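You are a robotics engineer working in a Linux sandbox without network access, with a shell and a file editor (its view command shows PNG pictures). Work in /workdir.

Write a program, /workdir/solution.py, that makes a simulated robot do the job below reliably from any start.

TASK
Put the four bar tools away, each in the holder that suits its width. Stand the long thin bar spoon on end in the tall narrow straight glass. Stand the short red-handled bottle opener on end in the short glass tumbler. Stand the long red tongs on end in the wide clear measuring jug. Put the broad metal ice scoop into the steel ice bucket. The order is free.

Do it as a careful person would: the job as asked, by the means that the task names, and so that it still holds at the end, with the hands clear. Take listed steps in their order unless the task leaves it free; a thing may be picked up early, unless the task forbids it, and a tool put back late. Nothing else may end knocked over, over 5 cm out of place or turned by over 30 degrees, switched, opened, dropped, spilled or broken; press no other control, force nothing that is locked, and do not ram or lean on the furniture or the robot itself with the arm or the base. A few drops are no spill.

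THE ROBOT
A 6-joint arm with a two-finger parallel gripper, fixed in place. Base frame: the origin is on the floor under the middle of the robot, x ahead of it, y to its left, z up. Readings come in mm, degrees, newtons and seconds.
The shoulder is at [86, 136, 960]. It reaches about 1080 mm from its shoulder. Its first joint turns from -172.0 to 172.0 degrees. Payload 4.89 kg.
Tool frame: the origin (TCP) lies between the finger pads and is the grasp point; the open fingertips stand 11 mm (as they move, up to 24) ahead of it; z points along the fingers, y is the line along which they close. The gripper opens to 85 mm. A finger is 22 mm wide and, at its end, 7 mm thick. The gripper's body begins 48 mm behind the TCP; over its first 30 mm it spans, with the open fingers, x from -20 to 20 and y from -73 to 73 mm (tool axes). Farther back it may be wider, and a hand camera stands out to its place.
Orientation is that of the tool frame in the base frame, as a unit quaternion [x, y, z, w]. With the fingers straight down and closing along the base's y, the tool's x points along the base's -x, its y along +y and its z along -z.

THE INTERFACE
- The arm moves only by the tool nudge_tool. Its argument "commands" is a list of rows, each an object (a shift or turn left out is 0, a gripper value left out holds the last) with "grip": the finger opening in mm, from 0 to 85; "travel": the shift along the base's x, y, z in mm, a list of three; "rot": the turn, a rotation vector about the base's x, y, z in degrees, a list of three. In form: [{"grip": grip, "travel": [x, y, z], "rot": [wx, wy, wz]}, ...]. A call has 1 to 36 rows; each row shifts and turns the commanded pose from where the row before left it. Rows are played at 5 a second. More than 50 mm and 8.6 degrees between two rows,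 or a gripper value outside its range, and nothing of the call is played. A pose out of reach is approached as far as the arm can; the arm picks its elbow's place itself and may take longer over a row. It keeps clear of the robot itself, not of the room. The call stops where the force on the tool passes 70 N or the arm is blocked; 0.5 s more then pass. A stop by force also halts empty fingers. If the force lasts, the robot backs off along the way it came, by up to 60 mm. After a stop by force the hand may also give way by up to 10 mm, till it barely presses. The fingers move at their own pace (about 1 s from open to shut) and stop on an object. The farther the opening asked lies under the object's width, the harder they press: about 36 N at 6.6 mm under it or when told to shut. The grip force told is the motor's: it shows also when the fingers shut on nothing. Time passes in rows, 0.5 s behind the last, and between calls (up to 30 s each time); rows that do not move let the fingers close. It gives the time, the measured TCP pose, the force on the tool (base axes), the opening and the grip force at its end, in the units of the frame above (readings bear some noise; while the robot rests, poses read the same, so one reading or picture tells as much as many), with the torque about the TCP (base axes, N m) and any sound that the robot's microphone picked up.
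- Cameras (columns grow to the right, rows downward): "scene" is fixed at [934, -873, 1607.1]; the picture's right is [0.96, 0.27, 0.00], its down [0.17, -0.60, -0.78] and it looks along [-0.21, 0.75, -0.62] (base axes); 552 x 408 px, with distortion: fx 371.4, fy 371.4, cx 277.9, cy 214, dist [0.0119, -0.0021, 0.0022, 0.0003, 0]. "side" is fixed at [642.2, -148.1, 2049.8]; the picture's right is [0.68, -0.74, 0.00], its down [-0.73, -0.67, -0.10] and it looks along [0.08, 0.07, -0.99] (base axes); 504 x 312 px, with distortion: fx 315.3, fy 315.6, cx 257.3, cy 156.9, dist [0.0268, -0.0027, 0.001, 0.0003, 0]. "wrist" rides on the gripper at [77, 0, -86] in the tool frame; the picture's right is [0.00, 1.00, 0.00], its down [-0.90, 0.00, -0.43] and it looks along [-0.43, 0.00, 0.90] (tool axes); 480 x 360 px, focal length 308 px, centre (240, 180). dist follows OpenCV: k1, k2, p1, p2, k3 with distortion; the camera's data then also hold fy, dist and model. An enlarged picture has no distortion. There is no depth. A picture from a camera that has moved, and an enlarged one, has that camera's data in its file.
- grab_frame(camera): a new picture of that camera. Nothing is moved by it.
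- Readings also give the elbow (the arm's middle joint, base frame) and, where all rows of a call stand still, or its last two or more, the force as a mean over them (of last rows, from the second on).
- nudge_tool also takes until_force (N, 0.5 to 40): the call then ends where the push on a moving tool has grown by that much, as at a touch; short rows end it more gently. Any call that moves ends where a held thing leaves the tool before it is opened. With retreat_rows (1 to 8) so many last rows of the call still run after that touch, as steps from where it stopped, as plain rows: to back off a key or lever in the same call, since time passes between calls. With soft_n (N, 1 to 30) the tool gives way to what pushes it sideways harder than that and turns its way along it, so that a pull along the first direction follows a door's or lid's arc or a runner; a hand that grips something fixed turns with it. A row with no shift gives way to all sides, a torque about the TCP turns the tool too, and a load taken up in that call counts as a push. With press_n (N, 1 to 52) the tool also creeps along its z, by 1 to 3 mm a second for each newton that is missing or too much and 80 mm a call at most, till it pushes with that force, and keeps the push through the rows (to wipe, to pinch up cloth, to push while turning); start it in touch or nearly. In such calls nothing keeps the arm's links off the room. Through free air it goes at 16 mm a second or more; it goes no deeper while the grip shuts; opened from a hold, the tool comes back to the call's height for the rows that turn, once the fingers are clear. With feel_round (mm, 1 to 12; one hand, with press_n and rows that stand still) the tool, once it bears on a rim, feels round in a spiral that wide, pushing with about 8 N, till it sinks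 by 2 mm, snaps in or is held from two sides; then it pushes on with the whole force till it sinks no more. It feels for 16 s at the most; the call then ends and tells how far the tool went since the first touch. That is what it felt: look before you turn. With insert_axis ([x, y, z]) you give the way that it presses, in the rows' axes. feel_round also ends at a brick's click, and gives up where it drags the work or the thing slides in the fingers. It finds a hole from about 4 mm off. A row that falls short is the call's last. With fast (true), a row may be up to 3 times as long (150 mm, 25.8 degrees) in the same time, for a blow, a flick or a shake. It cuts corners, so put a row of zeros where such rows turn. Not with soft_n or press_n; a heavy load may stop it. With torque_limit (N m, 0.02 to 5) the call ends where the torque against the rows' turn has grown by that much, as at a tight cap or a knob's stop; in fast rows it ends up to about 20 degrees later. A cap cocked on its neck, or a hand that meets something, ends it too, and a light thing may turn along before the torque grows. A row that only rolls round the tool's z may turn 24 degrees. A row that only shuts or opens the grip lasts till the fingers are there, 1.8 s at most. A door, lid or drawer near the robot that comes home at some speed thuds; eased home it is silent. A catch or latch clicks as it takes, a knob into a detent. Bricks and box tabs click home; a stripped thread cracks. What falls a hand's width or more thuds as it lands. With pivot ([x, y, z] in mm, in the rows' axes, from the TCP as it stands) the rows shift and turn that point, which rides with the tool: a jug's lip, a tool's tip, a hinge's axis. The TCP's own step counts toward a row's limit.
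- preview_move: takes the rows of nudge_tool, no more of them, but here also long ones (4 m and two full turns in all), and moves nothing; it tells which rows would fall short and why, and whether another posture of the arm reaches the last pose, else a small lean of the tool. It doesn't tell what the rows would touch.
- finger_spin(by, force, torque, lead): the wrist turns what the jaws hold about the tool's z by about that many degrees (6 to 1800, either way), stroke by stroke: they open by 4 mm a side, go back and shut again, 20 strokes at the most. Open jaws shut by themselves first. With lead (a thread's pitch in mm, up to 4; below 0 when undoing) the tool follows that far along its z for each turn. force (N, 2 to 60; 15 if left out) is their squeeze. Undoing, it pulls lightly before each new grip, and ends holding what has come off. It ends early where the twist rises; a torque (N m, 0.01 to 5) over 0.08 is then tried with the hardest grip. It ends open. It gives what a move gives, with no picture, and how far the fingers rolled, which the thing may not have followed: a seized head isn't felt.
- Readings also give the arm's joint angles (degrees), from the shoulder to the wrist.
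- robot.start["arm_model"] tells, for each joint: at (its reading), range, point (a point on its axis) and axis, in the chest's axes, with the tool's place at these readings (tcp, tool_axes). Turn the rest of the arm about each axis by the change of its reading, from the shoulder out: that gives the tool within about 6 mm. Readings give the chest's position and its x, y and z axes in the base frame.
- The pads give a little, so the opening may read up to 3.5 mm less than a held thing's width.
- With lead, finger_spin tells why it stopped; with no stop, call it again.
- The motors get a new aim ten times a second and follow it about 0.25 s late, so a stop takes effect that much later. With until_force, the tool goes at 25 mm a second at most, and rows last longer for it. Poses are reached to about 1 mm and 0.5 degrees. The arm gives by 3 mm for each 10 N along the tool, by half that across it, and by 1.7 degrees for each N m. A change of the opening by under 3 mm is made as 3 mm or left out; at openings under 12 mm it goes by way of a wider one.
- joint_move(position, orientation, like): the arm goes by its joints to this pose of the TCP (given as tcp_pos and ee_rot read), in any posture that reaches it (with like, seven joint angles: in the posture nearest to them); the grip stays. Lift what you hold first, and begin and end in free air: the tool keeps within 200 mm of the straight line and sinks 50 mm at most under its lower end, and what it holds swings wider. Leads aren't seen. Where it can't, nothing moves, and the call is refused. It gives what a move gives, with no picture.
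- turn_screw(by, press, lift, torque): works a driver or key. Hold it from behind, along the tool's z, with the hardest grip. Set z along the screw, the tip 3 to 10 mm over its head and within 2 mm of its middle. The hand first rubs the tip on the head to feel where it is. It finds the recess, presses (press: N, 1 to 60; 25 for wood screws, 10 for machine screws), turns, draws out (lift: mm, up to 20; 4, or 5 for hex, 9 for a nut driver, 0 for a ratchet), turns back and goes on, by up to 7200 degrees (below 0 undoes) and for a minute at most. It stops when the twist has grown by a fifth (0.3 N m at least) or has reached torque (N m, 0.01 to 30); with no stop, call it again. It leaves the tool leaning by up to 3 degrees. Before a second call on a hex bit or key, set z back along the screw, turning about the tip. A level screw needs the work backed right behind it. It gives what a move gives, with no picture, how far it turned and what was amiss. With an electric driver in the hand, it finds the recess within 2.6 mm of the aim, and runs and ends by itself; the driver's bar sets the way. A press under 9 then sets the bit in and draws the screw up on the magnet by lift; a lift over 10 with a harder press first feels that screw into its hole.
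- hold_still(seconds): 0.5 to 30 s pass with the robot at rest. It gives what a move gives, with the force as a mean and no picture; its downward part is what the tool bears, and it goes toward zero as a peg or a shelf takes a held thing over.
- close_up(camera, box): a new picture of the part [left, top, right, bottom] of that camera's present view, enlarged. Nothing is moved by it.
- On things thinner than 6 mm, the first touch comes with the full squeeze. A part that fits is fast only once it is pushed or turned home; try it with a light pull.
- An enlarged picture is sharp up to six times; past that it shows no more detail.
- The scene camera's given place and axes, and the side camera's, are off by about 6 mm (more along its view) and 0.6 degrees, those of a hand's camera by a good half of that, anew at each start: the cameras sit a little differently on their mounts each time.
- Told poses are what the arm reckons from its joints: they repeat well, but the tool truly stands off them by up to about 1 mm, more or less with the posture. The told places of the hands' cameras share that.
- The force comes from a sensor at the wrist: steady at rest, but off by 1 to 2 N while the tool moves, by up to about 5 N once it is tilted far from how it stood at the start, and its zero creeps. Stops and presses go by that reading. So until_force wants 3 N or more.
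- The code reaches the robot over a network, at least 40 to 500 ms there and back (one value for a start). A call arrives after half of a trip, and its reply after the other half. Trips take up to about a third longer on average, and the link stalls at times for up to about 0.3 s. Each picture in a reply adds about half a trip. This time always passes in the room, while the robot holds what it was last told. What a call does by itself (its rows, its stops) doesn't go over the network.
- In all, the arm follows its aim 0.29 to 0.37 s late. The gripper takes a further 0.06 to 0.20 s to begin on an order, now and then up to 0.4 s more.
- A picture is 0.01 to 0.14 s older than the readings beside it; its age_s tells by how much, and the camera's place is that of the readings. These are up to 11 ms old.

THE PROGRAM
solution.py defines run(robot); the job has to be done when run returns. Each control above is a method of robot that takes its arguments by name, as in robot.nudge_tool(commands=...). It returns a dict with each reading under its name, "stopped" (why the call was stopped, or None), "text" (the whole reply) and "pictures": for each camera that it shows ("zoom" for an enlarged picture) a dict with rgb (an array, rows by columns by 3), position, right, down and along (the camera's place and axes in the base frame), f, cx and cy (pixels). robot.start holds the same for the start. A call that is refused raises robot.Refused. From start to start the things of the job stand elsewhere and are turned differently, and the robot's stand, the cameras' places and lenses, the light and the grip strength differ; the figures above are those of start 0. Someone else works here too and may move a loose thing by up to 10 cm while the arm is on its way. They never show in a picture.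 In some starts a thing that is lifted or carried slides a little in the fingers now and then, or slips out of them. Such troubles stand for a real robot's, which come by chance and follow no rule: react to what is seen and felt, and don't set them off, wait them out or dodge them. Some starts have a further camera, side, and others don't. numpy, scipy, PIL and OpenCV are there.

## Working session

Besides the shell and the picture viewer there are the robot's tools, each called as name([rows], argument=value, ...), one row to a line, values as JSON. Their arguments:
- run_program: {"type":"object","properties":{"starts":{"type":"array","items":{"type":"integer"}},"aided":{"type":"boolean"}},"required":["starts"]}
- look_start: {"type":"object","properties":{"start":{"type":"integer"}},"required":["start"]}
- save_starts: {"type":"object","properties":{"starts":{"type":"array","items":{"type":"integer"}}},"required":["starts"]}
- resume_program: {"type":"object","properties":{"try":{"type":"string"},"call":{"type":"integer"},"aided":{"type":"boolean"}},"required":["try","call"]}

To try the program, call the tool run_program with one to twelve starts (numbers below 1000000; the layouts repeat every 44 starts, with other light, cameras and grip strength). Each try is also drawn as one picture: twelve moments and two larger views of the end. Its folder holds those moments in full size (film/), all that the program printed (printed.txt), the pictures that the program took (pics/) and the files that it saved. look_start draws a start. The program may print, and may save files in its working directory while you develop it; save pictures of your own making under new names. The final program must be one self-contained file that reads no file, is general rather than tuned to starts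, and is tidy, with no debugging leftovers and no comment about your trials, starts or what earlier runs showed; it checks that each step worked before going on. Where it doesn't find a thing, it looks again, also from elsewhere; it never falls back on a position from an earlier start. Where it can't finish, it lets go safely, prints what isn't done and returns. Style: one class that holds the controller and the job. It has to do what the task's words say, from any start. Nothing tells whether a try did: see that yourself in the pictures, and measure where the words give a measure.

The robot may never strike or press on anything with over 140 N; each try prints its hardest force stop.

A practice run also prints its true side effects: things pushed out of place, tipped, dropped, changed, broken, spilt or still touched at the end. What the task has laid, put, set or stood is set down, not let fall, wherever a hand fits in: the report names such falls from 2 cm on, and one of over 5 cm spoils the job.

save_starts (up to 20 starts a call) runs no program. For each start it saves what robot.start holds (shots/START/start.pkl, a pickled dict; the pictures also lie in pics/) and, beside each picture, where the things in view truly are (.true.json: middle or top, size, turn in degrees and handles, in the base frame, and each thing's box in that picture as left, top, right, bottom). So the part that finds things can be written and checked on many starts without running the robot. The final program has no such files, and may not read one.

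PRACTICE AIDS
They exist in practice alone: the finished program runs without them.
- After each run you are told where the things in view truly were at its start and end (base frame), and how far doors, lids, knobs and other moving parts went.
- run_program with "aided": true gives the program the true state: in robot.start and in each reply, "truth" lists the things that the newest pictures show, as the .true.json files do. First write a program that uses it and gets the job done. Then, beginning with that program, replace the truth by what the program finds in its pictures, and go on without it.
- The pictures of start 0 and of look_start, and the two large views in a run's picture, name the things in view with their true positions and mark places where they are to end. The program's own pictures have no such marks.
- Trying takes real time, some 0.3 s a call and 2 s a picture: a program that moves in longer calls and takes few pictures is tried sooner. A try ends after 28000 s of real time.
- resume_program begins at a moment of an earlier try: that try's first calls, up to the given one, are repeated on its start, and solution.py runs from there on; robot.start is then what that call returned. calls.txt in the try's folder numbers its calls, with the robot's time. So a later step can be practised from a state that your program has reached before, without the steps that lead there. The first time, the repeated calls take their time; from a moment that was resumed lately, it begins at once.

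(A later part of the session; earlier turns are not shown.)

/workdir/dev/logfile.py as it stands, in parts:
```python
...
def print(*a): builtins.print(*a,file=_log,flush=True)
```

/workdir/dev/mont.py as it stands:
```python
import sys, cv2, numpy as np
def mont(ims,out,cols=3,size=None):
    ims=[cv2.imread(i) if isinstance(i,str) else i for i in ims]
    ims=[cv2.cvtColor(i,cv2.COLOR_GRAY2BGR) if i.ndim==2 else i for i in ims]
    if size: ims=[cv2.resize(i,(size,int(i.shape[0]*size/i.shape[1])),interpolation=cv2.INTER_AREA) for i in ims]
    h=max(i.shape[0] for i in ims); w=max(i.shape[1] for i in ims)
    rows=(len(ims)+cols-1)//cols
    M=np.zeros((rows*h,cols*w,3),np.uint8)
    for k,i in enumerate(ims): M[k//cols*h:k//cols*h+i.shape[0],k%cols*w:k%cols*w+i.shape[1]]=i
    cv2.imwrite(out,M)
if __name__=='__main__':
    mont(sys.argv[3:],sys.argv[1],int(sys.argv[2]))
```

run_program(starts=[182,162,143,145,147,150,165,167])

```text
start 182: the program ran to its end; ended at 569 s after 260 calls; force stops 0; side effects: none; picture: runs/017_start182/film.png
truly, at the start (base frame, mm): bar spoon middle [419.0, -795.0, 854.0], turned 1.0 degrees; tall glass middle [592.0, -598.0, 925.0], turned -105.0 degrees; bottle opener middle [601.0, -471.0, 862.0], turned 44.0 degrees; tumbler middle [450.0, -685.0, 896.0], turned 12.0 degrees; tongs middle [529.0, -300.0, 865.0], turned 15.0 degrees; measuring jug middle [855.0, -377.0, 922.0], turned -18.0 degrees; ice scoop middle [399.0, -89.0, 871.0], turned -139.0 degrees; ice bucket middle [911.0, -21.0, 945.0], turned -51.0 degrees
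truly, at the end (base frame, mm): bar spoon middle [592.0, -624.0, 1000.0], turned 87.0 degrees; tall glass middle [592.0, -599.0, 925.0], turned -105.0 degrees; bottle opener middle [456.0, -691.0, 923.0], turned 123.0 degrees; tumbler middle [450.0, -685.0, 896.0], turned 12.0 degrees; tongs middle [846.0, -390.0, 988.0], turned 27.0 degrees; measuring jug middle [855.0, -377.0, 922.0], turned -18.0 degrees; ice scoop middle [877.0, -20.0, 951.0], turned 175.0 degrees; ice bucket middle [911.0, -21.0, 945.0], turned -51.0 degrees; ice bucket handle middle [860.0, -60.0, 1017.0], turned to 93.0 degrees (shut 93.0, open -93.0); gantry gin push bar middle [1023.0, -60.0, 1019.0], slid to -0.0 (shut 0.0, open 12.0); gantry whisky push bar middle [1023.0, -215.0, 1019.0], slid to -0.0 (shut 0.0, open 12.0); gantry curacao push bar middle [1024.0, -370.0, 1019.0], slid to -0.0 (shut 0.0, open 12.0)
truly, parts that move: ice bucket handle turns from 93 (shut) to -93 (open) degrees: 93 at the start, 93 to 93 on the way, 93 at the end; gantry gin push bar slides from 0 (shut) to 12 (open) mm: -0 at the start, -0 to -0 on the way, -0 at the end; gantry whisky push bar slides from 0 (shut) to 12 (open) mm: -0 at the start, -0 to -0 on the way, -0 at the end; bar power switch turns from 0 (shut) to 90 (open) degrees: 90 at the start, 90 to 90 on the way, 90 at the end; gantry curacao push bar slides from 0 (shut) to 12 (open) mm: -0 at the start, -0 to -0 on the way, -0 at the end; sugar syrup pump slides from 0 (shut) to 18 (open) mm: -0 at the start, -0 to -0 on the way, -0 at the end; lime cordial pump slides from 0 (shut) to 18 (open) mm: -0 at the start, -0 to -0 on the way, -0 at the end
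Setback: the ice scoop slipped out of the fingers.
Setback: the tongs slipped out of the fingers.

start 162: the program ran to its end; ended at 313 s after 165 calls; force stops 0; side effects: none; picture: runs/017_start162/film.png
truly, at the start (base frame, mm): bar spoon middle [371.0, -592.0, 854.0], turned -59.0 degrees; tall glass middle [542.0, -648.0, 925.0], turned -142.0 degrees; bottle opener middle [448.0, -257.0, 862.0], turned 34.0 degrees; tumbler middle [588.0, -240.0, 896.0], turned 29.0 degrees; tongs middle [421.0, -79.0, 865.0], turned -149.0 degrees; measuring jug middle [802.0, -283.0, 922.0], turned 11.0 degrees; ice scoop middle [380.0, 141.0, 871.0], turned -76.0 degrees; ice bucket middle [909.0, 147.0, 945.0], turned 16.0 degrees
truly, at the end (base frame, mm): bar spoon middle [553.0, -671.0, 999.0], turned 118.0 degrees; tall glass middle [542.0, -648.0, 925.0], turned -142.0 degrees; bottle opener middle [581.0, -245.0, 923.0], turned 31.0 degrees; tumbler middle [588.0, -240.0, 896.0], turned 29.0 degrees; tongs middle [783.0, -326.0, 986.0], turned 98.0 degrees; measuring jug middle [802.0, -283.0, 922.0], turned 11.0 degrees; ice scoop middle [875.0, 139.0, 951.0], turned -171.0 degrees; ice bucket middle [908.0, 147.0, 945.0], turned 16.0 degrees; ice bucket handle middle [924.0, 85.0, 1017.0], turned to 93.0 degrees (shut 93.0, open -93.0); gantry gin push bar middle [1023.0, 140.0, 1019.0], slid to -0.0 (shut 0.0, open 12.0); gantry whisky push bar middle [1023.0, -15.0, 1019.0], slid to -0.0 (shut 0.0, open 12.0); gantry curacao push bar middle [1024.0, -170.0, 1019.0], slid to -0.0 (shut 0.0, open 12.0)
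truly, parts that move: ice bucket handle turns from 93 (shut) to -93 (open) degrees: 93 at the start, 93 to 93 on the way, 93 at the end; gantry gin push bar slides from 0 (shut) to 12 (open) mm: -0 at the start, -0 to -0 on the way, -0 at the end; gantry whisky push bar slides from 0 (shut) to 12 (open) mm: -0 at the start, -0 to -0 on the way, -0 at the end; gantry curacao push bar slides from 0 (shut) to 12 (open) mm: -0 at the start, -0 to -0 on the way, -0 at the end; bar power switch turns from 0 (shut) to 90 (open) degrees: 90 at the start, 90 to 90 on the way, 90 at the end; sugar syrup pump slides from 0 (shut) to 18 (open) mm: -0 at the start, -0 to -0 on the way, -0 at the end; lime cordial pump slides from 0 (shut) to 18 (open) mm: -0 at the start, -0 to -0 on the way, -0 at the end

start 143: the program ran to its end; ended at 414 s after 215 calls; force stops 0; side effects: none; picture: runs/017_start143/film.png
truly, at the start (base frame, mm): bar spoon middle [560.0, -328.0, 854.0], turned -9.0 degrees; tall glass middle [746.0, -235.0, 925.0], turned -140.0 degrees; bottle opener middle [725.0, -99.0, 862.0], turned 131.0 degrees; tumbler middle [929.0, -213.0, 896.0], turned 133.0 degrees; tongs middle [453.0, -110.0, 865.0], turned 84.0 degrees; measuring jug middle [938.0, 38.0, 922.0], turned -49.0 degrees; ice scoop middle [514.0, 170.0, 871.0], turned -29.0 degrees; ice bucket middle [829.0, 439.0, 945.0], turned -7.0 degrees
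truly, at the end (base frame, mm): bar spoon middle [758.0, -258.0, 999.0], turned 120.0 degrees; tall glass middle [746.0, -235.0, 925.0], turned -140.0 degrees; bottle opener middle [937.0, -215.0, 923.0], turned 161.0 degrees; tumbler middle [929.0, -213.0, 896.0], turned 133.0 degrees; tongs middle [891.0, 29.0, 987.0], turned 0.0 degrees; measuring jug middle [938.0, 38.0, 922.0], turned -49.0 degrees; ice scoop middle [821.0, 404.0, 951.0], turned -115.0 degrees; ice bucket middle [829.0, 438.0, 945.0], turned -7.0 degrees; ice bucket handle middle [820.0, 375.0, 1017.0], turned to 93.0 degrees (shut 93.0, open -93.0); gantry gin push bar middle [1123.0, 390.0, 1019.0], slid to -0.0 (shut 0.0, open 12.0); gantry whisky push bar middle [1123.0, 235.0, 1019.0], slid to -0.0 (shut 0.0, open 12.0)
truly, parts that move: ice bucket handle turns from 93 (shut) to -93 (open) degrees: 93 at the start, 93 to 93 on the way, 93 at the end; sugar syrup pump slides from 0 (shut) to 18 (open) mm: -0 at the start, -0 to -0 on the way, -0 at the end; lime cordial pump slides from 0 (shut) to 18 (open) mm: -0 at the start, -0 to -0 on the way, -0 at the end; gantry curacao push bar slides from 0 (shut) to 12 (open) mm: -0 at the start, -0 to -0 on the way, -0 at the end; gantry gin push bar slides from 0 (shut) to 12 (open) mm: -0 at the start, -0 to -0 on the way, -0 at the end; gantry whisky push bar slides from 0 (shut) to 12 (open) mm: -0 at the start, -0 to -0 on the way, -0 at the end; bar power switch turns from 0 (shut) to 90 (open) degrees: 90 at the start, 90 to 90 on the way, 90 at the end
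Setback: the ice scoop is not where it was seen.

start 145: the program ran to its end; ended at 414 s after 210 calls; force stops 0; side effects: none; picture: runs/017_start145/film.png
truly, at the start (base frame, mm): bar spoon middle [624.0, -412.0, 854.0], turned 89.0 degrees; tall glass middle [797.0, -350.0, 925.0], turned 82.0 degrees; bottle opener middle [488.0, -174.0, 862.0], turned 19.0 degrees; tumbler middle [903.0, -238.0, 896.0], turned 119.0 degrees; tongs middle [528.0, -16.0, 865.0], turned -172.0 degrees; measuring jug middle [875.0, -74.0, 922.0], turned -22.0 degrees; ice scoop middle [557.0, 374.0, 871.0], turned -136.0 degrees; ice bucket middle [838.0, 323.0, 945.0], turned 141.0 degrees
truly, at the end (base frame, mm): bar spoon middle [810.0, -372.0, 1000.0], turned 119.0 degrees; tall glass middle [797.0, -350.0, 925.0], turned 82.0 degrees; bottle opener middle [891.0, -235.0, 920.0], turned -10.0 degrees; tumbler middle [903.0, -238.0, 896.0], turned 119.0 degrees; tongs middle [820.0, -57.0, 988.0], turned -31.0 degrees; measuring jug middle [875.0, -73.0, 922.0], turned -22.0 degrees; ice scoop middle [803.0, 314.0, 952.0], turned -170.0 degrees; ice bucket middle [838.0, 323.0, 945.0], turned 141.0 degrees; ice bucket handle middle [878.0, 372.0, 1017.0], turned to 93.0 degrees (shut 93.0, open -93.0); gantry gin push bar middle [1073.0, 290.0, 1019.0], slid to -0.0 (shut 0.0, open 12.0); gantry whisky push bar middle [1073.0, 135.0, 1019.0], slid to -0.0 (shut 0.0, open 12.0)
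truly, parts that move: ice bucket handle turns from 93 (shut) to -93 (open) degrees: 93 at the start, 93 to 93 on the way, 93 at the end; sugar syrup pump slides from 0 (shut) to 18 (open) mm: -0 at the start, -0 to -0 on the way, -0 at the end; lime cordial pump slides from 0 (shut) to 18 (open) mm: -0 at the start, -0 to -0 on the way, -0 at the end; gantry curacao push bar slides from 0 (shut) to 12 (open) mm: -0 at the start, -0 to -0 on the way, -0 at the end; gantry whisky push bar slides from 0 (shut) to 12 (open) mm: -0 at the start, -0 to -0 on the way, -0 at the end; gantry gin push bar slides from 0 (shut) to 12 (open) mm: -0 at the start, -0 to -0 on the way, -0 at the end
Setback: the ice scoop slipped out of the fingers.

start 147: the program ran to its end; ended at 590 s after 274 calls; force stops 0; side effects: none; picture: runs/017_start147/film.png
truly, at the start (base frame, mm): bar spoon middle [489.0, -245.0, 854.0], turned 46.0 degrees; tall glass middle [889.0, -300.0, 925.0], turned -114.0 degrees; bottle opener middle [491.0, -11.0, 862.0], turned 104.0 degrees; tumbler middle [961.0, -28.0, 896.0], turned -2.0 degrees; tongs middle [549.0, 134.0, 865.0], turned 8.0 degrees; measuring jug middle [730.0, -43.0, 922.0], turned -145.0 degrees; ice scoop middle [663.0, 287.0, 871.0], turned -162.0 degrees; ice bucket middle [926.0, 354.0, 945.0], turned 135.0 degrees
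truly, at the end (base frame, mm): bar spoon middle [915.0, -301.0, 1000.0], turned -180.0 degrees; tall glass middle [889.0, -300.0, 925.0], turned -114.0 degrees; bottle opener middle [969.0, -26.0, 923.0], turned -173.0 degrees; tumbler middle [961.0, -28.0, 896.0], turned -2.0 degrees; tongs middle [755.0, 7.0, 988.0], turned -87.0 degrees; measuring jug middle [730.0, -43.0, 922.0], turned -145.0 degrees; ice scoop middle [886.0, 354.0, 953.0], turned 173.0 degrees; ice bucket middle [926.0, 354.0, 945.0], turned 135.0 degrees; ice bucket handle middle [972.0, 398.0, 1017.0], turned to 93.0 degrees (shut 93.0, open -93.0); gantry gin push bar middle [1123.0, 340.0, 1019.0], slid to -0.0 (shut 0.0, open 12.0); gantry whisky push bar middle [1123.0, 185.0, 1019.0], slid to -0.0 (shut 0.0, open 12.0); gantry curacao push bar middle [1124.0, 30.0, 1019.0], slid to -0.0 (shut 0.0, open 12.0)
truly, parts that move: ice bucket handle turns from 93 (shut) to -93 (open) degrees: 93 at the start, 93 to 93 on the way, 93 at the end; gantry curacao push bar slides from 0 (shut) to 12 (open) mm: -0 at the start, -0 to -0 on the way, -0 at the end; sugar syrup pump slides from 0 (shut) to 18 (open) mm: -0 at the start, -0 to -0 on the way, -0 at the end; gantry whisky push bar slides from 0 (shut) to 12 (open) mm: -0 at the start, -0 to -0 on the way, -0 at the end; lime cordial pump slides from 0 (shut) to 18 (open) mm: -0 at the start, -0 to -0 on the way, -0 at the end; gantry gin push bar slides from 0 (shut) to 12 (open) mm: -0 at the start, -0 to -0 on the way, -0 at the end; bar power switch turns from 0 (shut) to 90 (open) degrees: 90 at the start, 90 to 90 on the way, 90 at the end
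Setback: the bottle opener is not where it was seen.
Setback: the bottle opener slipped out of the fingers.

start 150: the program ran to its end; ended at 452 s after 232 calls; force stops 0; side effects: none; picture: runs/017_start150/film.png
truly, at the start (base frame, mm): bar spoon middle [564.0, -434.0, 854.0], turned 70.0 degrees; tall glass middle [835.0, -444.0, 925.0], turned 15.0 degrees; bottle opener middle [651.0, -208.0, 862.0], turned 105.0 degrees; tumbler middle [768.0, -265.0, 896.0], turned 173.0 degrees; tongs middle [574.0, 95.0, 865.0], turned 6.0 degrees; measuring jug middle [861.0, -31.0, 922.0], turned -123.0 degrees; ice scoop middle [567.0, 389.0, 871.0], turned 179.0 degrees; ice bucket middle [963.0, 375.0, 945.0], turned 3.0 degrees
truly, at the end (base frame, mm): bar spoon middle [860.0, -440.0, 1000.0], turned -175.0 degrees; tall glass middle [835.0, -444.0, 925.0], turned 15.0 degrees; bottle opener middle [765.0, -273.0, 923.0], turned 73.0 degrees; tumbler middle [768.0, -265.0, 896.0], turned 173.0 degrees; tongs middle [883.0, -57.0, 986.0], turned 125.0 degrees; measuring jug middle [861.0, -31.0, 922.0], turned -123.0 degrees; ice scoop middle [931.0, 367.0, 950.0], turned -172.0 degrees; ice bucket middle [962.0, 375.0, 945.0], turned 3.0 degrees; ice bucket handle middle [965.0, 311.0, 1017.0], turned to 93.0 degrees (shut 93.0, open -93.0); gantry gin push bar middle [1073.0, 340.0, 1019.0], slid to -0.0 (shut 0.0, open 12.0); gantry whisky push bar middle [1073.0, 185.0, 1019.0], slid to -0.0 (shut 0.0, open 12.0); gantry curacao push bar middle [1074.0, 30.0, 1019.0], slid to -0.0 (shut 0.0, open 12.0)
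truly, parts that move: ice bucket handle turns from 93 (shut) to -93 (open) degrees: 93 at the start, 93 to 93 on the way, 93 at the end; sugar syrup pump slides from 0 (shut) to 18 (open) mm: -0 at the start, -0 to -0 on the way, -0 at the end; lime cordial pump slides from 0 (shut) to 18 (open) mm: -0 at the start, -0 to -0 on the way, -0 at the end; bar power switch turns from 0 (shut) to 90 (open) degrees: 90 at the start, 90 to 90 on the way, 90 at the end; gantry curacao push bar slides from 0 (shut) to 12 (open) mm: -0 at the start, -0 to -0 on the way, -0 at the end; gantry gin push bar slides from 0 (shut) to 12 (open) mm: -0 at the start, -0 to -0 on the way, -0 at the end; gantry whisky push bar slides from 0 (shut) to 12 (open) mm: -0 at the start, -0 to -0 on the way, -0 at the end
Setback: the bar spoon slipped out of the fingers.

start 165: the program ran to its end; ended at 706 s after 358 calls; force stops 0; side effects: none; picture: runs/017_start165/film.png
truly, at the start (base frame, mm): bar spoon middle [727.0, -375.0, 854.0], turned 156.0 degrees; tall glass middle [976.0, -318.0, 925.0], turned 86.0 degrees; bottle opener middle [591.0, -128.0, 862.0], turned -40.0 degrees; tumbler middle [744.0, -12.0, 896.0], turned 95.0 degrees; tongs middle [639.0, 84.0, 865.0], turned 0.0 degrees; measuring jug middle [956.0, 107.0, 922.0], turned 18.0 degrees; ice scoop middle [717.0, 289.0, 871.0], turned -83.0 degrees; ice bucket middle [941.0, 355.0, 945.0], turned 96.0 degrees
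truly, at the end (base frame, mm): bar spoon middle [949.0, -320.0, 1000.0], turned 2.0 degrees; tall glass middle [976.0, -318.0, 925.0], turned 86.0 degrees; bottle opener middle [749.0, -5.0, 923.0], turned -140.0 degrees; tumbler middle [744.0, -12.0, 896.0], turned 95.0 degrees; tongs middle [902.0, 109.0, 984.0], turned -27.0 degrees; measuring jug middle [956.0, 108.0, 922.0], turned 18.0 degrees; ice scoop middle [900.0, 355.0, 953.0], turned 178.0 degrees; ice bucket middle [941.0, 355.0, 945.0], turned 96.0 degrees; ice bucket handle middle [1004.0, 360.0, 1017.0], turned to 93.0 degrees (shut 93.0, open -93.0); gantry gin push bar middle [1073.0, 390.0, 1019.0], slid to -0.0 (shut 0.0, open 12.0); gantry whisky push bar middle [1073.0, 235.0, 1019.0], slid to -0.0 (shut 0.0, open 12.0); gantry curacao push bar middle [1074.0, 80.0, 1019.0], slid to -0.0 (shut 0.0, open 12.0)
truly, parts that move: sugar syrup pump slides from 0 (shut) to 18 (open) mm: -0 at the start, -0 to -0 on the way, -0 at the end; ice bucket handle turns from 93 (shut) to -93 (open) degrees: 93 at the start, 93 to 93 on the way, 93 at the end; gantry whisky push bar slides from 0 (shut) to 12 (open) mm: -0 at the start, -0 to -0 on the way, -0 at the end; gantry curacao push bar slides from 0 (shut) to 12 (open) mm: -0 at the start, -0 to -0 on the way, -0 at the end; gantry gin push bar slides from 0 (shut) to 12 (open) mm: -0 at the start, -0 to -0 on the way, -0 at the end; lime cordial pump slides from 0 (shut) to 18 (open) mm: -0 at the start, -0 to -0 on the way, -0 at the end
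Setback: the ice scoop is not where it was seen.
Setback: the ice scoop does not go into the ice bucket.
Setback: the bar spoon slipped out of the fingers.

start 167: the program ran to its end; ended at 312 s after 168 calls; force stops 0; side effects: none; picture: runs/017_start167/film.png
truly, at the start (base frame, mm): bar spoon middle [761.0, -225.0, 854.0], turned 84.0 degrees; tall glass middle [955.0, -410.0, 925.0], turned -49.0 degrees; bottle opener middle [610.0, -83.0, 862.0], turned -167.0 degrees; tumbler middle [856.0, -227.0, 896.0], turned 43.0 degrees; tongs middle [580.0, 34.0, 865.0], turned 0.0 degrees; measuring jug middle [879.0, 49.0, 922.0], turned -71.0 degrees; ice scoop middle [535.0, 253.0, 871.0], turned -101.0 degrees; ice bucket middle [859.0, 373.0, 945.0], turned -48.0 degrees
truly, at the end (base frame, mm): bar spoon middle [928.0, -411.0, 999.0], turned 3.0 degrees; tall glass middle [955.0, -410.0, 925.0], turned -49.0 degrees; bottle opener middle [861.0, -234.0, 923.0], turned 123.0 degrees; tumbler middle [856.0, -227.0, 896.0], turned 43.0 degrees; tongs middle [893.0, 27.0, 987.0], turned 129.0 degrees; measuring jug middle [879.0, 49.0, 922.0], turned -70.0 degrees; ice scoop middle [838.0, 351.0, 949.0], turned -135.0 degrees; ice bucket middle [859.0, 373.0, 945.0], turned -48.0 degrees; ice bucket handle middle [811.0, 330.0, 1017.0], turned to 93.0 degrees (shut 93.0, open -93.0); gantry gin push bar middle [1073.0, 340.0, 1019.0], slid to -0.0 (shut 0.0, open 12.0); gantry whisky push bar middle [1073.0, 185.0, 1019.0], slid to -0.0 (shut 0.0, open 12.0); gantry curacao push bar middle [1074.0, 30.0, 1019.0], slid to -0.0 (shut 0.0, open 12.0)
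truly, parts that move: ice bucket handle turns from 93 (shut) to -93 (open) degrees: 93 at the start, 93 to 93 on the way, 93 at the end; gantry curacao push bar slides from 0 (shut) to 12 (open) mm: -0 at the start, -0 to -0 on the way, -0 at the end; sugar syrup pump slides from 0 (shut) to 18 (open) mm: -0 at the start, -0 to -0 on the way, -0 at the end; lime cordial pump slides from 0 (shut) to 18 (open) mm: -0 at the start, -0 to -0 on the way, -0 at the end; gantry whisky push bar slides from 0 (shut) to 12 (open) mm: -0 at the start, -0 to -0 on the way, -0 at the end; gantry gin push bar slides from 0 (shut) to 12 (open) mm: -0 at the start, -0 to -0 on the way, -0 at the end
```

```bash
cd /workdir/runs/017_start165; ls pics | grep png | awk -F_ '{printf "%s%s ",$1,substr($2,1,1)}'; echo; grep -n "" calls.txt | sed -n 60,200p | awk '{printf "%s:%s ",$2,substr($4,1,1)}'
```

```text
000s 000s 000w 003w 004z 005z 008w 010w 013w 015w 017w 020w 022w 025w 027w 029w 032w 035w 037w 039w 045w 046z 051w 052z 058w 059z 060z 062w 065w 067w 069w 072w 074w 076w 079w 081w 083w 086w 088w 090w 093w 097w 098z 103w 104z 109z 110z 112z 113z 118z 119z 122w 123z 127w 128z 133w 134z 146w 147z 151w 152z 157z 158z 164z 165z 171z 172z 185w 186z 187z 189w 191w 193w 195w 197w 199w 202w 204w 206w 208w 210w 212w 214w 217w 221w 222z 226w 227z 232z 233z 235z 236z 241z 242z 246w 247z 249w 252w 253z 258w 259z 263z 264z 268z 269z 273w 274z 277w 278z 281w 282z 289w 290z 291z 293w 295w 297w 299w 301w 304w 306w 308w 310w 312w 314w 316w 318w 320w 323w 326w 327z 330w 331z 336z 337z 341z 342z 345z 346z 350z 351z 355z 356z 360z 361z 364w 365z 368w 369z 370z 372w 374w 377w 379w 381w 383w 385w 387w 389w 391w 393w 395w 397w 399w 402w 
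115.0:g 117.7:n 117.7:g 120.4:n 120.5:g 123.1:n 123.1:g 125.9:n 126.0:g 128.8:n 128.8:g 131.6:n 131.6:g 134.3:n 134.4:g 137.0:n 137.0:g 158.1:n 163.4:n 163.5:g 163.8:c 169.0:n 172.3:n 173.3:n 173.4:g 173.5:c 176.5:n 178.3:n 183.4:n 183.6:c 183.7:c 185.9:n 186.0:c 186.1:c 187.5:n 192.2:n 194.1:n 194.1:c 194.2:c 196.4:n 199.5:n 199.6:g 199.7:c 203.8:n 208.2:n 208.3:g 208.4:c 213.9:n 217.7:n 218.7:n 218.7:g 218.8:c 221.9:n 223.7:n 231.9:n 237.5:n 238.4:n 240.2:n 243.2:n 245.1:n 247.8:n 247.9:g 248.1:c 253.3:n 256.6:n 257.6:n 257.7:g 257.8:c 260.6:n 262.4:n 268.7:n 268.8:c 268.9:c 270.4:n 277.0:n 280.8:n 282.6:n 282.7:c 282.8:c 284.2:n 287.9:n 290.1:n 291.9:n 291.9:c 292.1:c 293.4:n 297.0:n 299.1:n 308.4:n 311.4:n 312.4:n 314.2:n 316.9:n 318.9:n 326.4:n 326.5:g 326.6:c 326.7:c 329.6:n 329.9:g 332.8:n 332.9:g 335.7:n 335.8:g 337.9:n 338.0:g 340.7:n 340.8:g 343.5:n 343.5:g 346.2:n 346.3:g 349.0:n 349.1:g 351.5:n 351.6:g 354.3:n 354.4:g 357.1:n 357.2:g 359.9:n 359.9:g 362.6:n 362.7:g 365.2:n 365.3:g 386.9:n 391.8:n 391.9:g 392.0:c 397.2:n 400.9:n 401.9:n 401.9:g 402.1:c 404.8:n 406.6:n 413.4:n 413.5:c 413.6:c 415.8:n 
```

View /workdir/runs/017_start165/film.png

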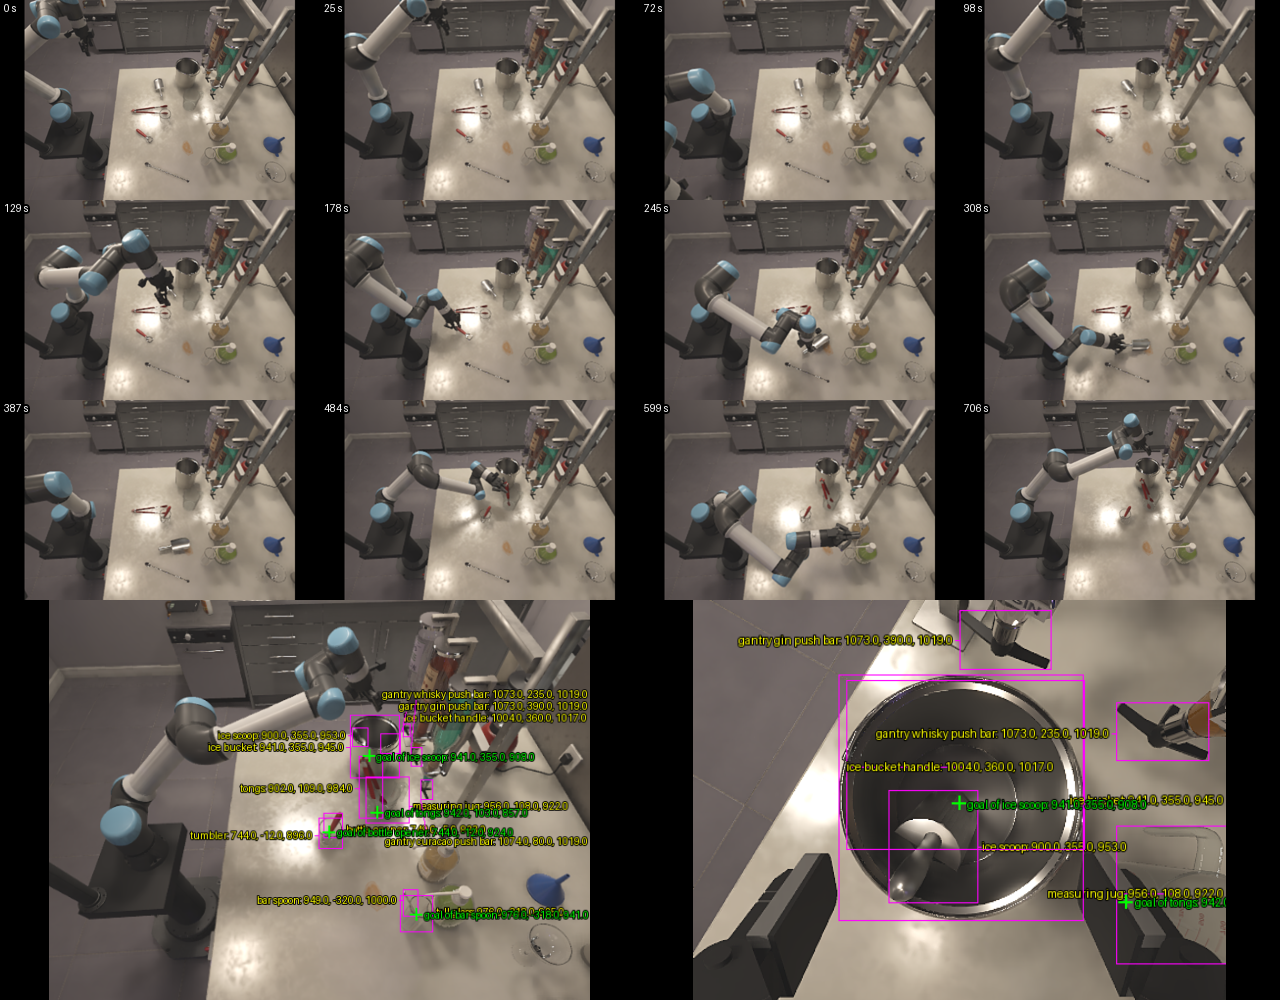

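```bash
cd /workdir/runs/017_start165/pics; python3 /workdir/dev/mont.py /tmp/m.png 3 151_wrist.png 157_zoom.png 158_zoom.png 164_zoom.png 171_zoom.png 172_zoom.png 232_zoom.png 235_zoom.png 241_zoom.png; python3 -c "
import cv2
m=cv2.imread('/tmp/m.png'); s=1500/m.shape[1]; cv2.imwrite('/tmp/m.png',cv2.resize(m,None,fx=s,fy=s,interpolation=cv2.INTER_AREA))"
```

```text
(no output)
```

View /tmp/m.png

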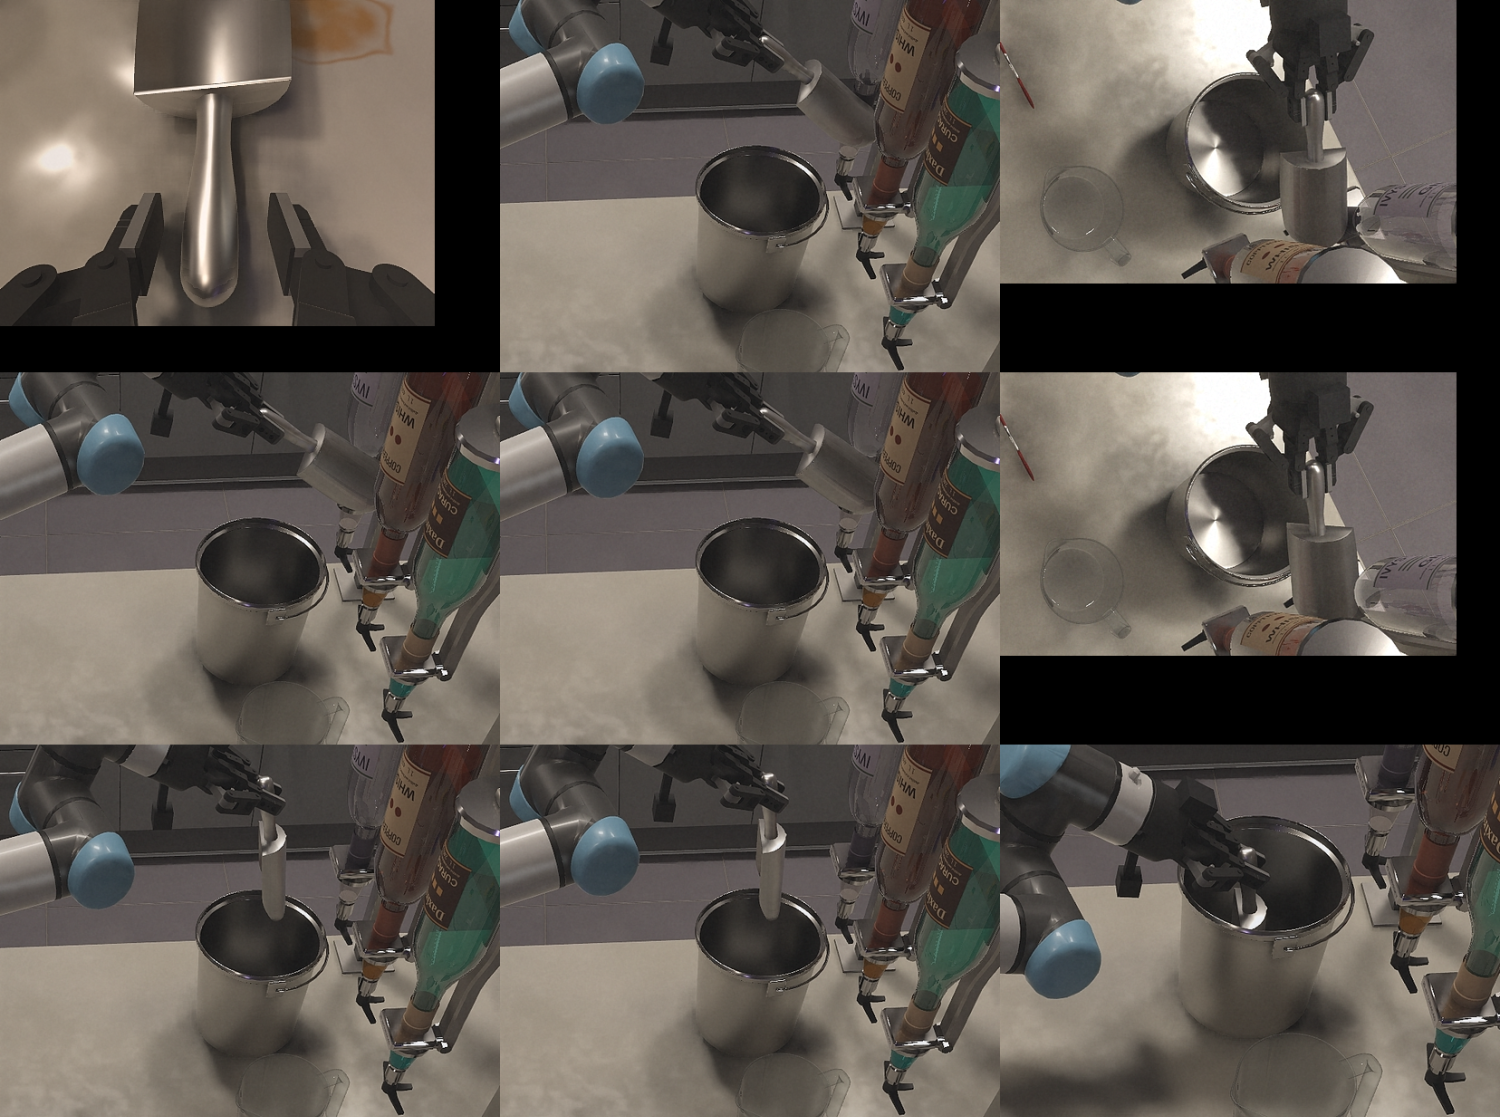

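```bash
cd /workdir/runs; grep -h "# .* held" 01[1-5]*/log.txt | wc -l; grep "# .* held" 01[1-5]*/log.txt | python3 -c "
import sys,re,numpy as np
sc={}
for l in sys.stdin:
    m=re.search(r'tip shift \[(.*?)\]',l); s=np.array(m.group(1).split(),float)
    h=re.search(r'find_held\((.....)\) (-?[\d.]+)',l)
    if h: sc.setdefault(h.group(1),[]).append(float(h.group(2)))
    if np.linalg.norm(s)>22 or (h and float(h.group(2))<0.2): print(l.strip().replace('/log.txt:#','').replace('find_','')[:170])
for k,v in sc.items(): print(k,len(v),np.percentile(v,[0,5,25,50,95]))
"; cat ../dev/t_held.py
```

```text
335
011_start12 154 held scoop tip shift [0. 0. 0.] holder 0 true c [106.  -3.  -4.] h [172.  -0.  -1.] | again(ucket) 0.35 held(scoop) 0.10
011_start12 194 held tongs tip shift [-10.   0.  25.] holder 0 true c [136.   2.   1.] h [170.  13.  -0.] | again(g jug) 0.40 held(tongs) 0.52
011_start12 239 held spoon tip shift [-0. -0. 31.] holder 0 true c [146.  -0.   2.] h [189.  -1.   1.] | again(glass) 0.48 held(spoon) 0.36
012_start14 299 held scoop tip shift [ 0.  0. -0.] holder 0 true c [107.  -2.  -2.] h [173.  -0.  -3.] | again(ucket) 0.33 held(scoop) 0.16
012_start16 129 held scoop tip shift [26.  0. 35.] holder 0 true c [106.  -4.  -4.] h [172.  -1.  -2.] | again(ucket) 0.34 held(scoop) 0.18
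012_start16 148 held scoop tip shift [0. 0. 0.] holder 0 true c [106.  -4.  -5.] h [173.  -1.  -3.] | again(ucket) 0.36 held(scoop) 0.10
012_start19 266 held scoop tip shift [0. 0. 0.] holder 0 true c [108.  -5.  -8.] h [173.  -1.  -3.] | again(ucket) 0.35 held(scoop) 0.09
012_start20 280 held scoop tip shift [50.  0. 56.] holder 0 true c [106.   0. -12.] h [171.   1.  -6.] | again(ucket) 0.35 held(scoop) 0.20
012_start20 302 held scoop tip shift [0. 0. 0.] holder 0 true c [110.  -0. -10.] h [175.   1.  -4.] | again(ucket) 0.36 held(scoop) 0.12
012_start7 68 held scoop tip shift [-4.  0.  4.] holder 0 true c [109.  -5. -10.] h [173.  -1.  -4.] | again(ucket) 0.34 held(scoop) 0.16
012_start7 86 held scoop tip shift [0. 0. 0.] holder 0 true c [109.  -4. -10.] h [175.  -1.  -4.] | again(ucket) 0.37 held(scoop) 0.06
012_start7 405 held spoon tip shift [-3.  0. 37.] holder 0 true c [142.  -0.  -2.] h [186.  -0.  -1.] | again(glass) 0.53 held(spoon) 0.27
012_start7 407 held spoon tip shift [ -29.   -0. -204.] holder 0 true c [207.  -1. -59.] h [234.  -1. -24.] | again(glass) 0.51 held(spoon) 0.20
012_start8 83 held pener tip shift [0. 0. 0.] holder 0 true c [68. -1. -0.] h [100.  -0.  -1.] | again(mbler) 0.44 held(pener) 0.01
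012_start8 96 held pener tip shift [0. 0. 0.] holder 0 true c [69. -0. -0.] h [99. -0. -0.] | again(mbler) 0.46 held(pener) 0.03
012_start8 141 held scoop tip shift [ 3. -0. -3.] holder 0 true c [105.  -4.  -8.] h [170.  -1.  -4.] | again(ucket) 0.32 held(scoop) 0.17
012_start8 158 held scoop tip shift [0. 0. 0.] holder 0 true c [105.  -4.  -8.] h [171.  -1.  -5.] | again(ucket) 0.32 held(scoop) 0.10
013_start0 204 held scoop tip shift [0. 0. 0.] holder 0 true c [107.  -4.  -8.] h [173.  -1.  -3.] | again(ucket) 0.37 held(scoop) 0.10
013_start17 200 held scoop tip shift [0. 0. 0.] holder 0 true c [110.  -4.  -8.] h [175.  -2.  -4.] | again(ucket) 0.36 held(scoop) 0.06
013_start21 221 held scoop tip shift [15.  0. 19.] holder 0 true c [107.  -3.  -3.] h [172.   0.   0.] | again(ucket) 0.35 held(scoop) 0.16
013_start21 224 held scoop tip shift [ 1. -0.  0.] holder 0 true c [108.  -3.  -2.] h [173.   0.   1.] | again(ucket) 0.34 held(scoop) 0.18
013_start21 239 held scoop tip shift [0. 0. 0.] holder 0 true c [107.  -3.  -2.] h [172.   1.   1.] | again(ucket) 0.33 held(scoop) 0.05
013_start22 149 held scoop tip shift [0. 0. 0.] holder 0 true c [108.  -4.  -7.] h [174.  -1.  -3.] | again(ucket) 0.32 held(scoop) 0.00
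013_start22 304 held spoon tip shift [ -5.   0. -50.] holder 0 true c [146.  -0. -22.] h [190.  -0. -16.] | again(glass) 0.49 held(spoon) 0.20
013_start22 324 held spoon tip shift [ -2.  -0. -51.] holder 0 true c [151.   0. -22.] h [195.  -0. -15.] | again(glass) 0.48 held(spoon) 0.21
013_start22 345 held spoon tip shift [ -8.   0. -52.] holder 0 true c [145.  -0. -23.] h [189.  -0. -16.] | again(glass) 0.48 held(spoon) 0.21
013_start22 513 held spoon tip shift [ -1.  -0. -50.] holder 0 true c [149.   1. -22.] h [193.   1. -15.] | again(glass) 0.47 held(spoon) 0.22
013_start22 532 held spoon tip shift [ -8.  -0. -48.] holder 0 true c [142.   0. -22.] h [186.   0. -15.] | again(glass) 0.48 held(spoon) 0.21
013_start22 552 held spoon tip shift [ -3.  -0. -50.] holder 0 true c [147.   0. -22.] h [191.   0. -16.] | again(glass) 0.48 held(spoon) 0.21
013_start22 728 held spoon tip shift [ -4.  -0. -49.] holder 0 true c [150.  -0. -22.] h [193.  -0. -14.] | again(glass) 0.48 held(spoon) 0.21
013_start22 748 held spoon tip shift [ -4.  -0. -49.] holder 0 true c [150.  -0. -21.] h [194.  -0. -14.] | again(glass) 0.48 held(spoon) 0.22
013_start22 768 held spoon tip shift [ -6.   0. -50.] holder 0 true c [149.   0. -22.] h [192.   0. -15.] | again(glass) 0.48 held(spoon) 0.22
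013_start22 980 held spoon tip shift [ -6.   0. -57.] holder 0 true c [148.   0. -26.] h [192.  -0. -19.] | again(glass) 0.47 held(spoon) 0.17
013_start22 1000 held spoon tip shift [ -3.   0. -56.] holder 0 true c [150.   0. -26.] h [194.   0. -19.] | again(glass) 0.47 held(spoon) 0.17
013_start22 1021 held spoon tip shift [ -4.   0. -54.] holder 0 true c [149.   0. -25.] h [192.   0. -18.] | again(glass) 0.47 held(spoon) 0.18
013_start22 1192 held spoon tip shift [ -6.  -0. -50.] holder 0 true c [148.  -0. -22.] h [192.  -0. -15.] | again(glass) 0.48 held(spoon) 0.21
013_start22 1212 held spoon tip shift [ -4.  -0. -49.] holder 0 true c [149.   0. -21.] h [193.   0. -15.] | again(glass) 0.48 held(spoon) 0.21
013_start22 1233 held spoon tip shift [ -2.   0. -51.] holder 0 true c [152.  -0. -22.] h [196.  -0. -15.] | again(glass) 0.48 held(spoon) 0.22
013_start22 1404 held spoon tip shift [ -6.   0. -49.] holder 0 true c [145.  -0. -21.] h [189.  -0. -15.] | again(glass) 0.48 held(spoon) 0.21
013_start22 1424 held spoon tip shift [ -1.   0. -50.] holder 0 true c [152.  -0. -21.] h [196.  -0. -15.] | again(glass) 0.48 held(spoon) 0.22
013_start22 1445 held spoon tip shift [ -2.  -0. -52.] holder 0 true c [151.   0. -23.] h [194.   0. -15.] | again(glass) 0.49 held(spoon) 0.21
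013_start22 1616 held spoon tip shift [ -5.   0. -52.] holder 0 true c [147.   0. -24.] h [191.   0. -18.] | again(glass) 0.48 held(spoon) 0.18
013_start22 1637 held spoon tip shift [-12.   0. -56.] holder 0 true c [145.  -1. -27.] h [188.  -1. -20.] | again(glass) 0.47 held(spoon) 0.18
013_start22 1658 held spoon tip shift [-14.   0. -56.] holder 0 true c [145.  -0. -28.] h [187.  -0. -19.] | again(glass) 0.46 held(spoon) 0.17
013_start22 1833 held spoon tip shift [ -9.  -0. -57.] holder 0 true c [145.  -1. -28.] h [187.   0. -20.] | again(glass) 0.47 held(spoon) 0.16
013_start22 1853 held spoon tip shift [ -9.  -0. -57.] holder 0 true c [146.   0. -29.] h [189.   0. -21.] | again(glass) 0.47 held(spoon) 0.17
013_start22 1874 held spoon tip shift [ -6.   0. -58.] holder 0 true c [153.   0. -28.] h [195.  -0. -20.] | again(glass) 0.47 held(spoon) 0.17
013_start22 2046 held spoon tip shift [ -3.   0. -47.] holder 0 true c [148.   0. -21.] h [192.   0. -14.] | again(glass) 0.48 held(spoon) 0.22
013_start22 2066 held spoon tip shift [ -5.  -0. -48.] holder 0 true c [147.  -0. -22.] h [191.  -0. -14.] | again(glass) 0.48 held(spoon) 0.22
013_start22 2086 held spoon tip shift [ -1.   0. -51.] holder 0 true c [152.   0. -22.] h [195.   0. -15.] | again(glass) 0.48 held(spoon) 0.22
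013_start22 2258 held spoon tip shift [ -3.   0. -50.] holder 0 true c [149.   0. -22.] h [193.   0. -16.] | again(glass) 0.48 held(spoon) 0.21
013_start22 2278 held spoon tip shift [ -7.   0. -48.] holder 0 true c [145.   0. -21.] h [189.   0. -14.] | again(glass) 0.48 held(spoon) 0.22
013_start22 2298 held spoon tip shift [ -3.  -0. -51.] holder 0 true c [150.  -0. -22.] h [193.  -0. -15.] | again(glass) 0.48 held(spoon) 0.21
013_start22 2467 held spoon tip shift [ -6.   0. -54.] holder 0 true c [148.  -0. -26.] h [191.  -0. -19.] | again(glass) 0.48 held(spoon) 0.17
013_start22 2487 held spoon tip shift [ -8.   0. -55.] holder 0 true c [146.  -0. -27.] h [189.  -0. -19.] | again(glass) 0.47 held(spoon) 0.18
013_start22 2507 held spoon tip shift [ -8.  -0. -58.] holder 0 true c [149.   0. -28.] h [191.  -0. -20.] | again(glass) 0.47 held(spoon) 0.16
013_start22 2684 held spoon tip shift [ -2.   0. -51.] holder 0 true c [152.   0. -23.] h [195.  -0. -15.] | again(glass) 0.48 held(spoon) 0.21
013_start22 2704 held spoon tip shift [ -4.   0. -49.] holder 0 true c [149.   0. -22.] h [192.   0. -15.] | again(glass) 0.48 held(spoon) 0.22
013_start22 2725 held spoon tip shift [ -1.  -0. -52.] holder 0 true c [152.   0. -22.] h [196.   0. -15.] | again(glass) 0.48 held(spoon) 0.22
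013_start22 2896 held spoon tip shift [ -4.   0. -52.] holder 0 true c [149.   0. -23.] h [193.  -0. -15.] | again(glass) 0.48 held(spoon) 0.20
013_start22 2916 held spoon tip shift [ -6.  -0. -49.] holder 0 true c [147.   0. -22.] h [190.   1. -15.] | again(glass) 0.48 held(spoon) 0.22
013_start22 2936 held spoon tip shift [ -2.   0. -50.] holder 0 true c [151.  -0. -22.] h [194.  -0. -15.] | again(glass) 0.48 held(spoon) 0.22
013_start22 3106 held spoon tip shift [ -2.   0. -50.] holder 0 true c [150.   0. -22.] h [194.   0. -14.] | again(glass) 0.48 held(spoon) 0.21
013_start22 3127 held spoon tip shift [ -2.   0. -51.] holder 0 true c [151.  -1. -23.] h [194.  -1. -15.] | again(glass) 0.48 held(spoon) 0.20
013_start22 3147 held spoon tip shift [ -2.   0. -52.] holder 0 true c [150.  -0. -23.] h [194.  -0. -15.] | again(glass) 0.48 held(spoon) 0.21
013_start25 200 held scoop tip shift [0. 0. 0.] holder 0 true c [109.  -4.  -7.] h [174.  -1.  -3.] | again(ucket) 0.35 held(scoop) 0.05
013_start5 189 held scoop tip shift [0. 0. 0.] holder 0 true c [109.  -3.  -8.] h [174.   0.  -4.] | again(ucket) 0.38 held(scoop) 0.11
014_start22 121 held scoop tip shift [0. 0. 0.] holder 0 true c [109.  -3.  -7.] h [175.  -1.  -3.] | again(ucket) 0.20 held(scoop) 0.01
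014_start23 406 held scoop tip shift [0. 0. 0.] holder 0 true c [112.  -8. -30.] h [174.  -2.  -8.] | again(ucket) 0.31 held(scoop) 0.06
014_start23 420 held scoop tip shift [0. 0. 0.] holder 0 true c [112.  -6. -26.] h [174.  -1.  -6.] | again(ucket) 0.29 held(scoop) 0.05
014_start26 234 held scoop tip shift [0. 0. 0.] holder 0 true c [106.  -3.  -6.] h [171.  -2.  -2.] | again(ucket) 0.29 held(scoop) 0.10
014_start26 325 held spoon tip shift [-1. -0.  1.] holder 0 true c [149.  -0.  -2.] h [193.  -0.  -0.] | again(glass) 0.42 held(spoon) 0.19
014_start27 160 held scoop tip shift [ 1. -0.  0.] holder 0 true c [107.  -4.  -8.] h [173.  -1.  -4.] | again(ucket) 0.29 held(scoop) 0.13
014_start28 231 held scoop tip shift [0. 0. 0.] holder 0 true c [108.  -1.  -8.] h [174.  -0.  -4.] | again(ucket) 0.31 held(scoop) 0.11
014_start29 168 held scoop tip shift [ 3. -0.  4.] holder 0 true c [110.  -3.  -4.] h [176.  -1.  -1.] | again(ucket) 0.32 held(scoop) 0.18
014_start29 184 held scoop tip shift [0. 0. 0.] holder 0 true c [110.  -3.  -4.] h [176.  -0.  -1.] | again(ucket) 0.31 held(scoop) 0.07
014_start30 140 held scoop tip shift [0. 0. 0.] holder 0 true c [107.  -3.  -8.] h [172.   0.  -2.] | again(ucket) 0.32 held(scoop) 0.12
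015_start31 413 held scoop tip shift [0. 0. 0.] holder 0 true c [107.  -3.  -9.] h [172.  -1.  -5.] | again(ucket) 0.33 held(scoop) 0.02
015_start32 230 held scoop tip shift [ 4. -0.  4.] holder 0 true c [113.  -4.  -8.] h [179.  -2.  -5.] | again(ucket) 0.24 held(scoop) 0.19
015_start32 246 held scoop tip shift [0. 0. 0.] holder 0 true c [114.  -4.  -8.] h [180.  -2.  -5.] | again(ucket) 0.19 held(scoop) 0.11
015_start34 163 held scoop tip shift [0. 0. 0.] holder 0 true c [108.   2.  -6.] h [173.   1.  -2.] | again(ucket) 0.35 held(scoop) 0.09
015_start36 168 held scoop tip shift [1. 0. 1.] holder 0 true c [116.   0.  -5.] h [182.   0.  -0.] | again(ucket) 0.33 held(scoop) 0.14
pener 75 [0.01  0.254 0.3   0.38  0.48 ]
scoop 54 [0.     0.0395 0.1    0.165  0.2735]
tongs 60 [0.21   0.3195 0.37   0.415  0.4915]
spoon 146 [0.16   0.1725 0.22   0.3    0.39  ]
from lab import *
for d in [r for r in RUNS if r[:3]>=sys.argv[2]][int(sys.argv[1])::2]:
    o=d[2:]; n={}
    for e in evs(d):
        if e['tag']=='held':
            t=NAME[e['tool']]; n[t]=n.get(t,0)+1
            if n[t]>4: continue
            hand=e['shots'][0]['pose']; V=[v.without(placed_spheres(e['where'][t.holder.name],rim_spheres(t.holder)),400) for v in views(e,('scene',))]
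            a,r=find_held(t,V,hand,e['in_hand']); c=carried(np.linalg.inv(a),np.array([e['truth'][t.name]['centre']]))[0]
            o+=(f" |{t.name[-3:]}" if n[t]==1 else '')+f" {r:.2f}:{np.linalg.norm((a-hand@e['in_hand'])[:3,3]):.0f}/{c[2]:.0f}"
    print(o)
```

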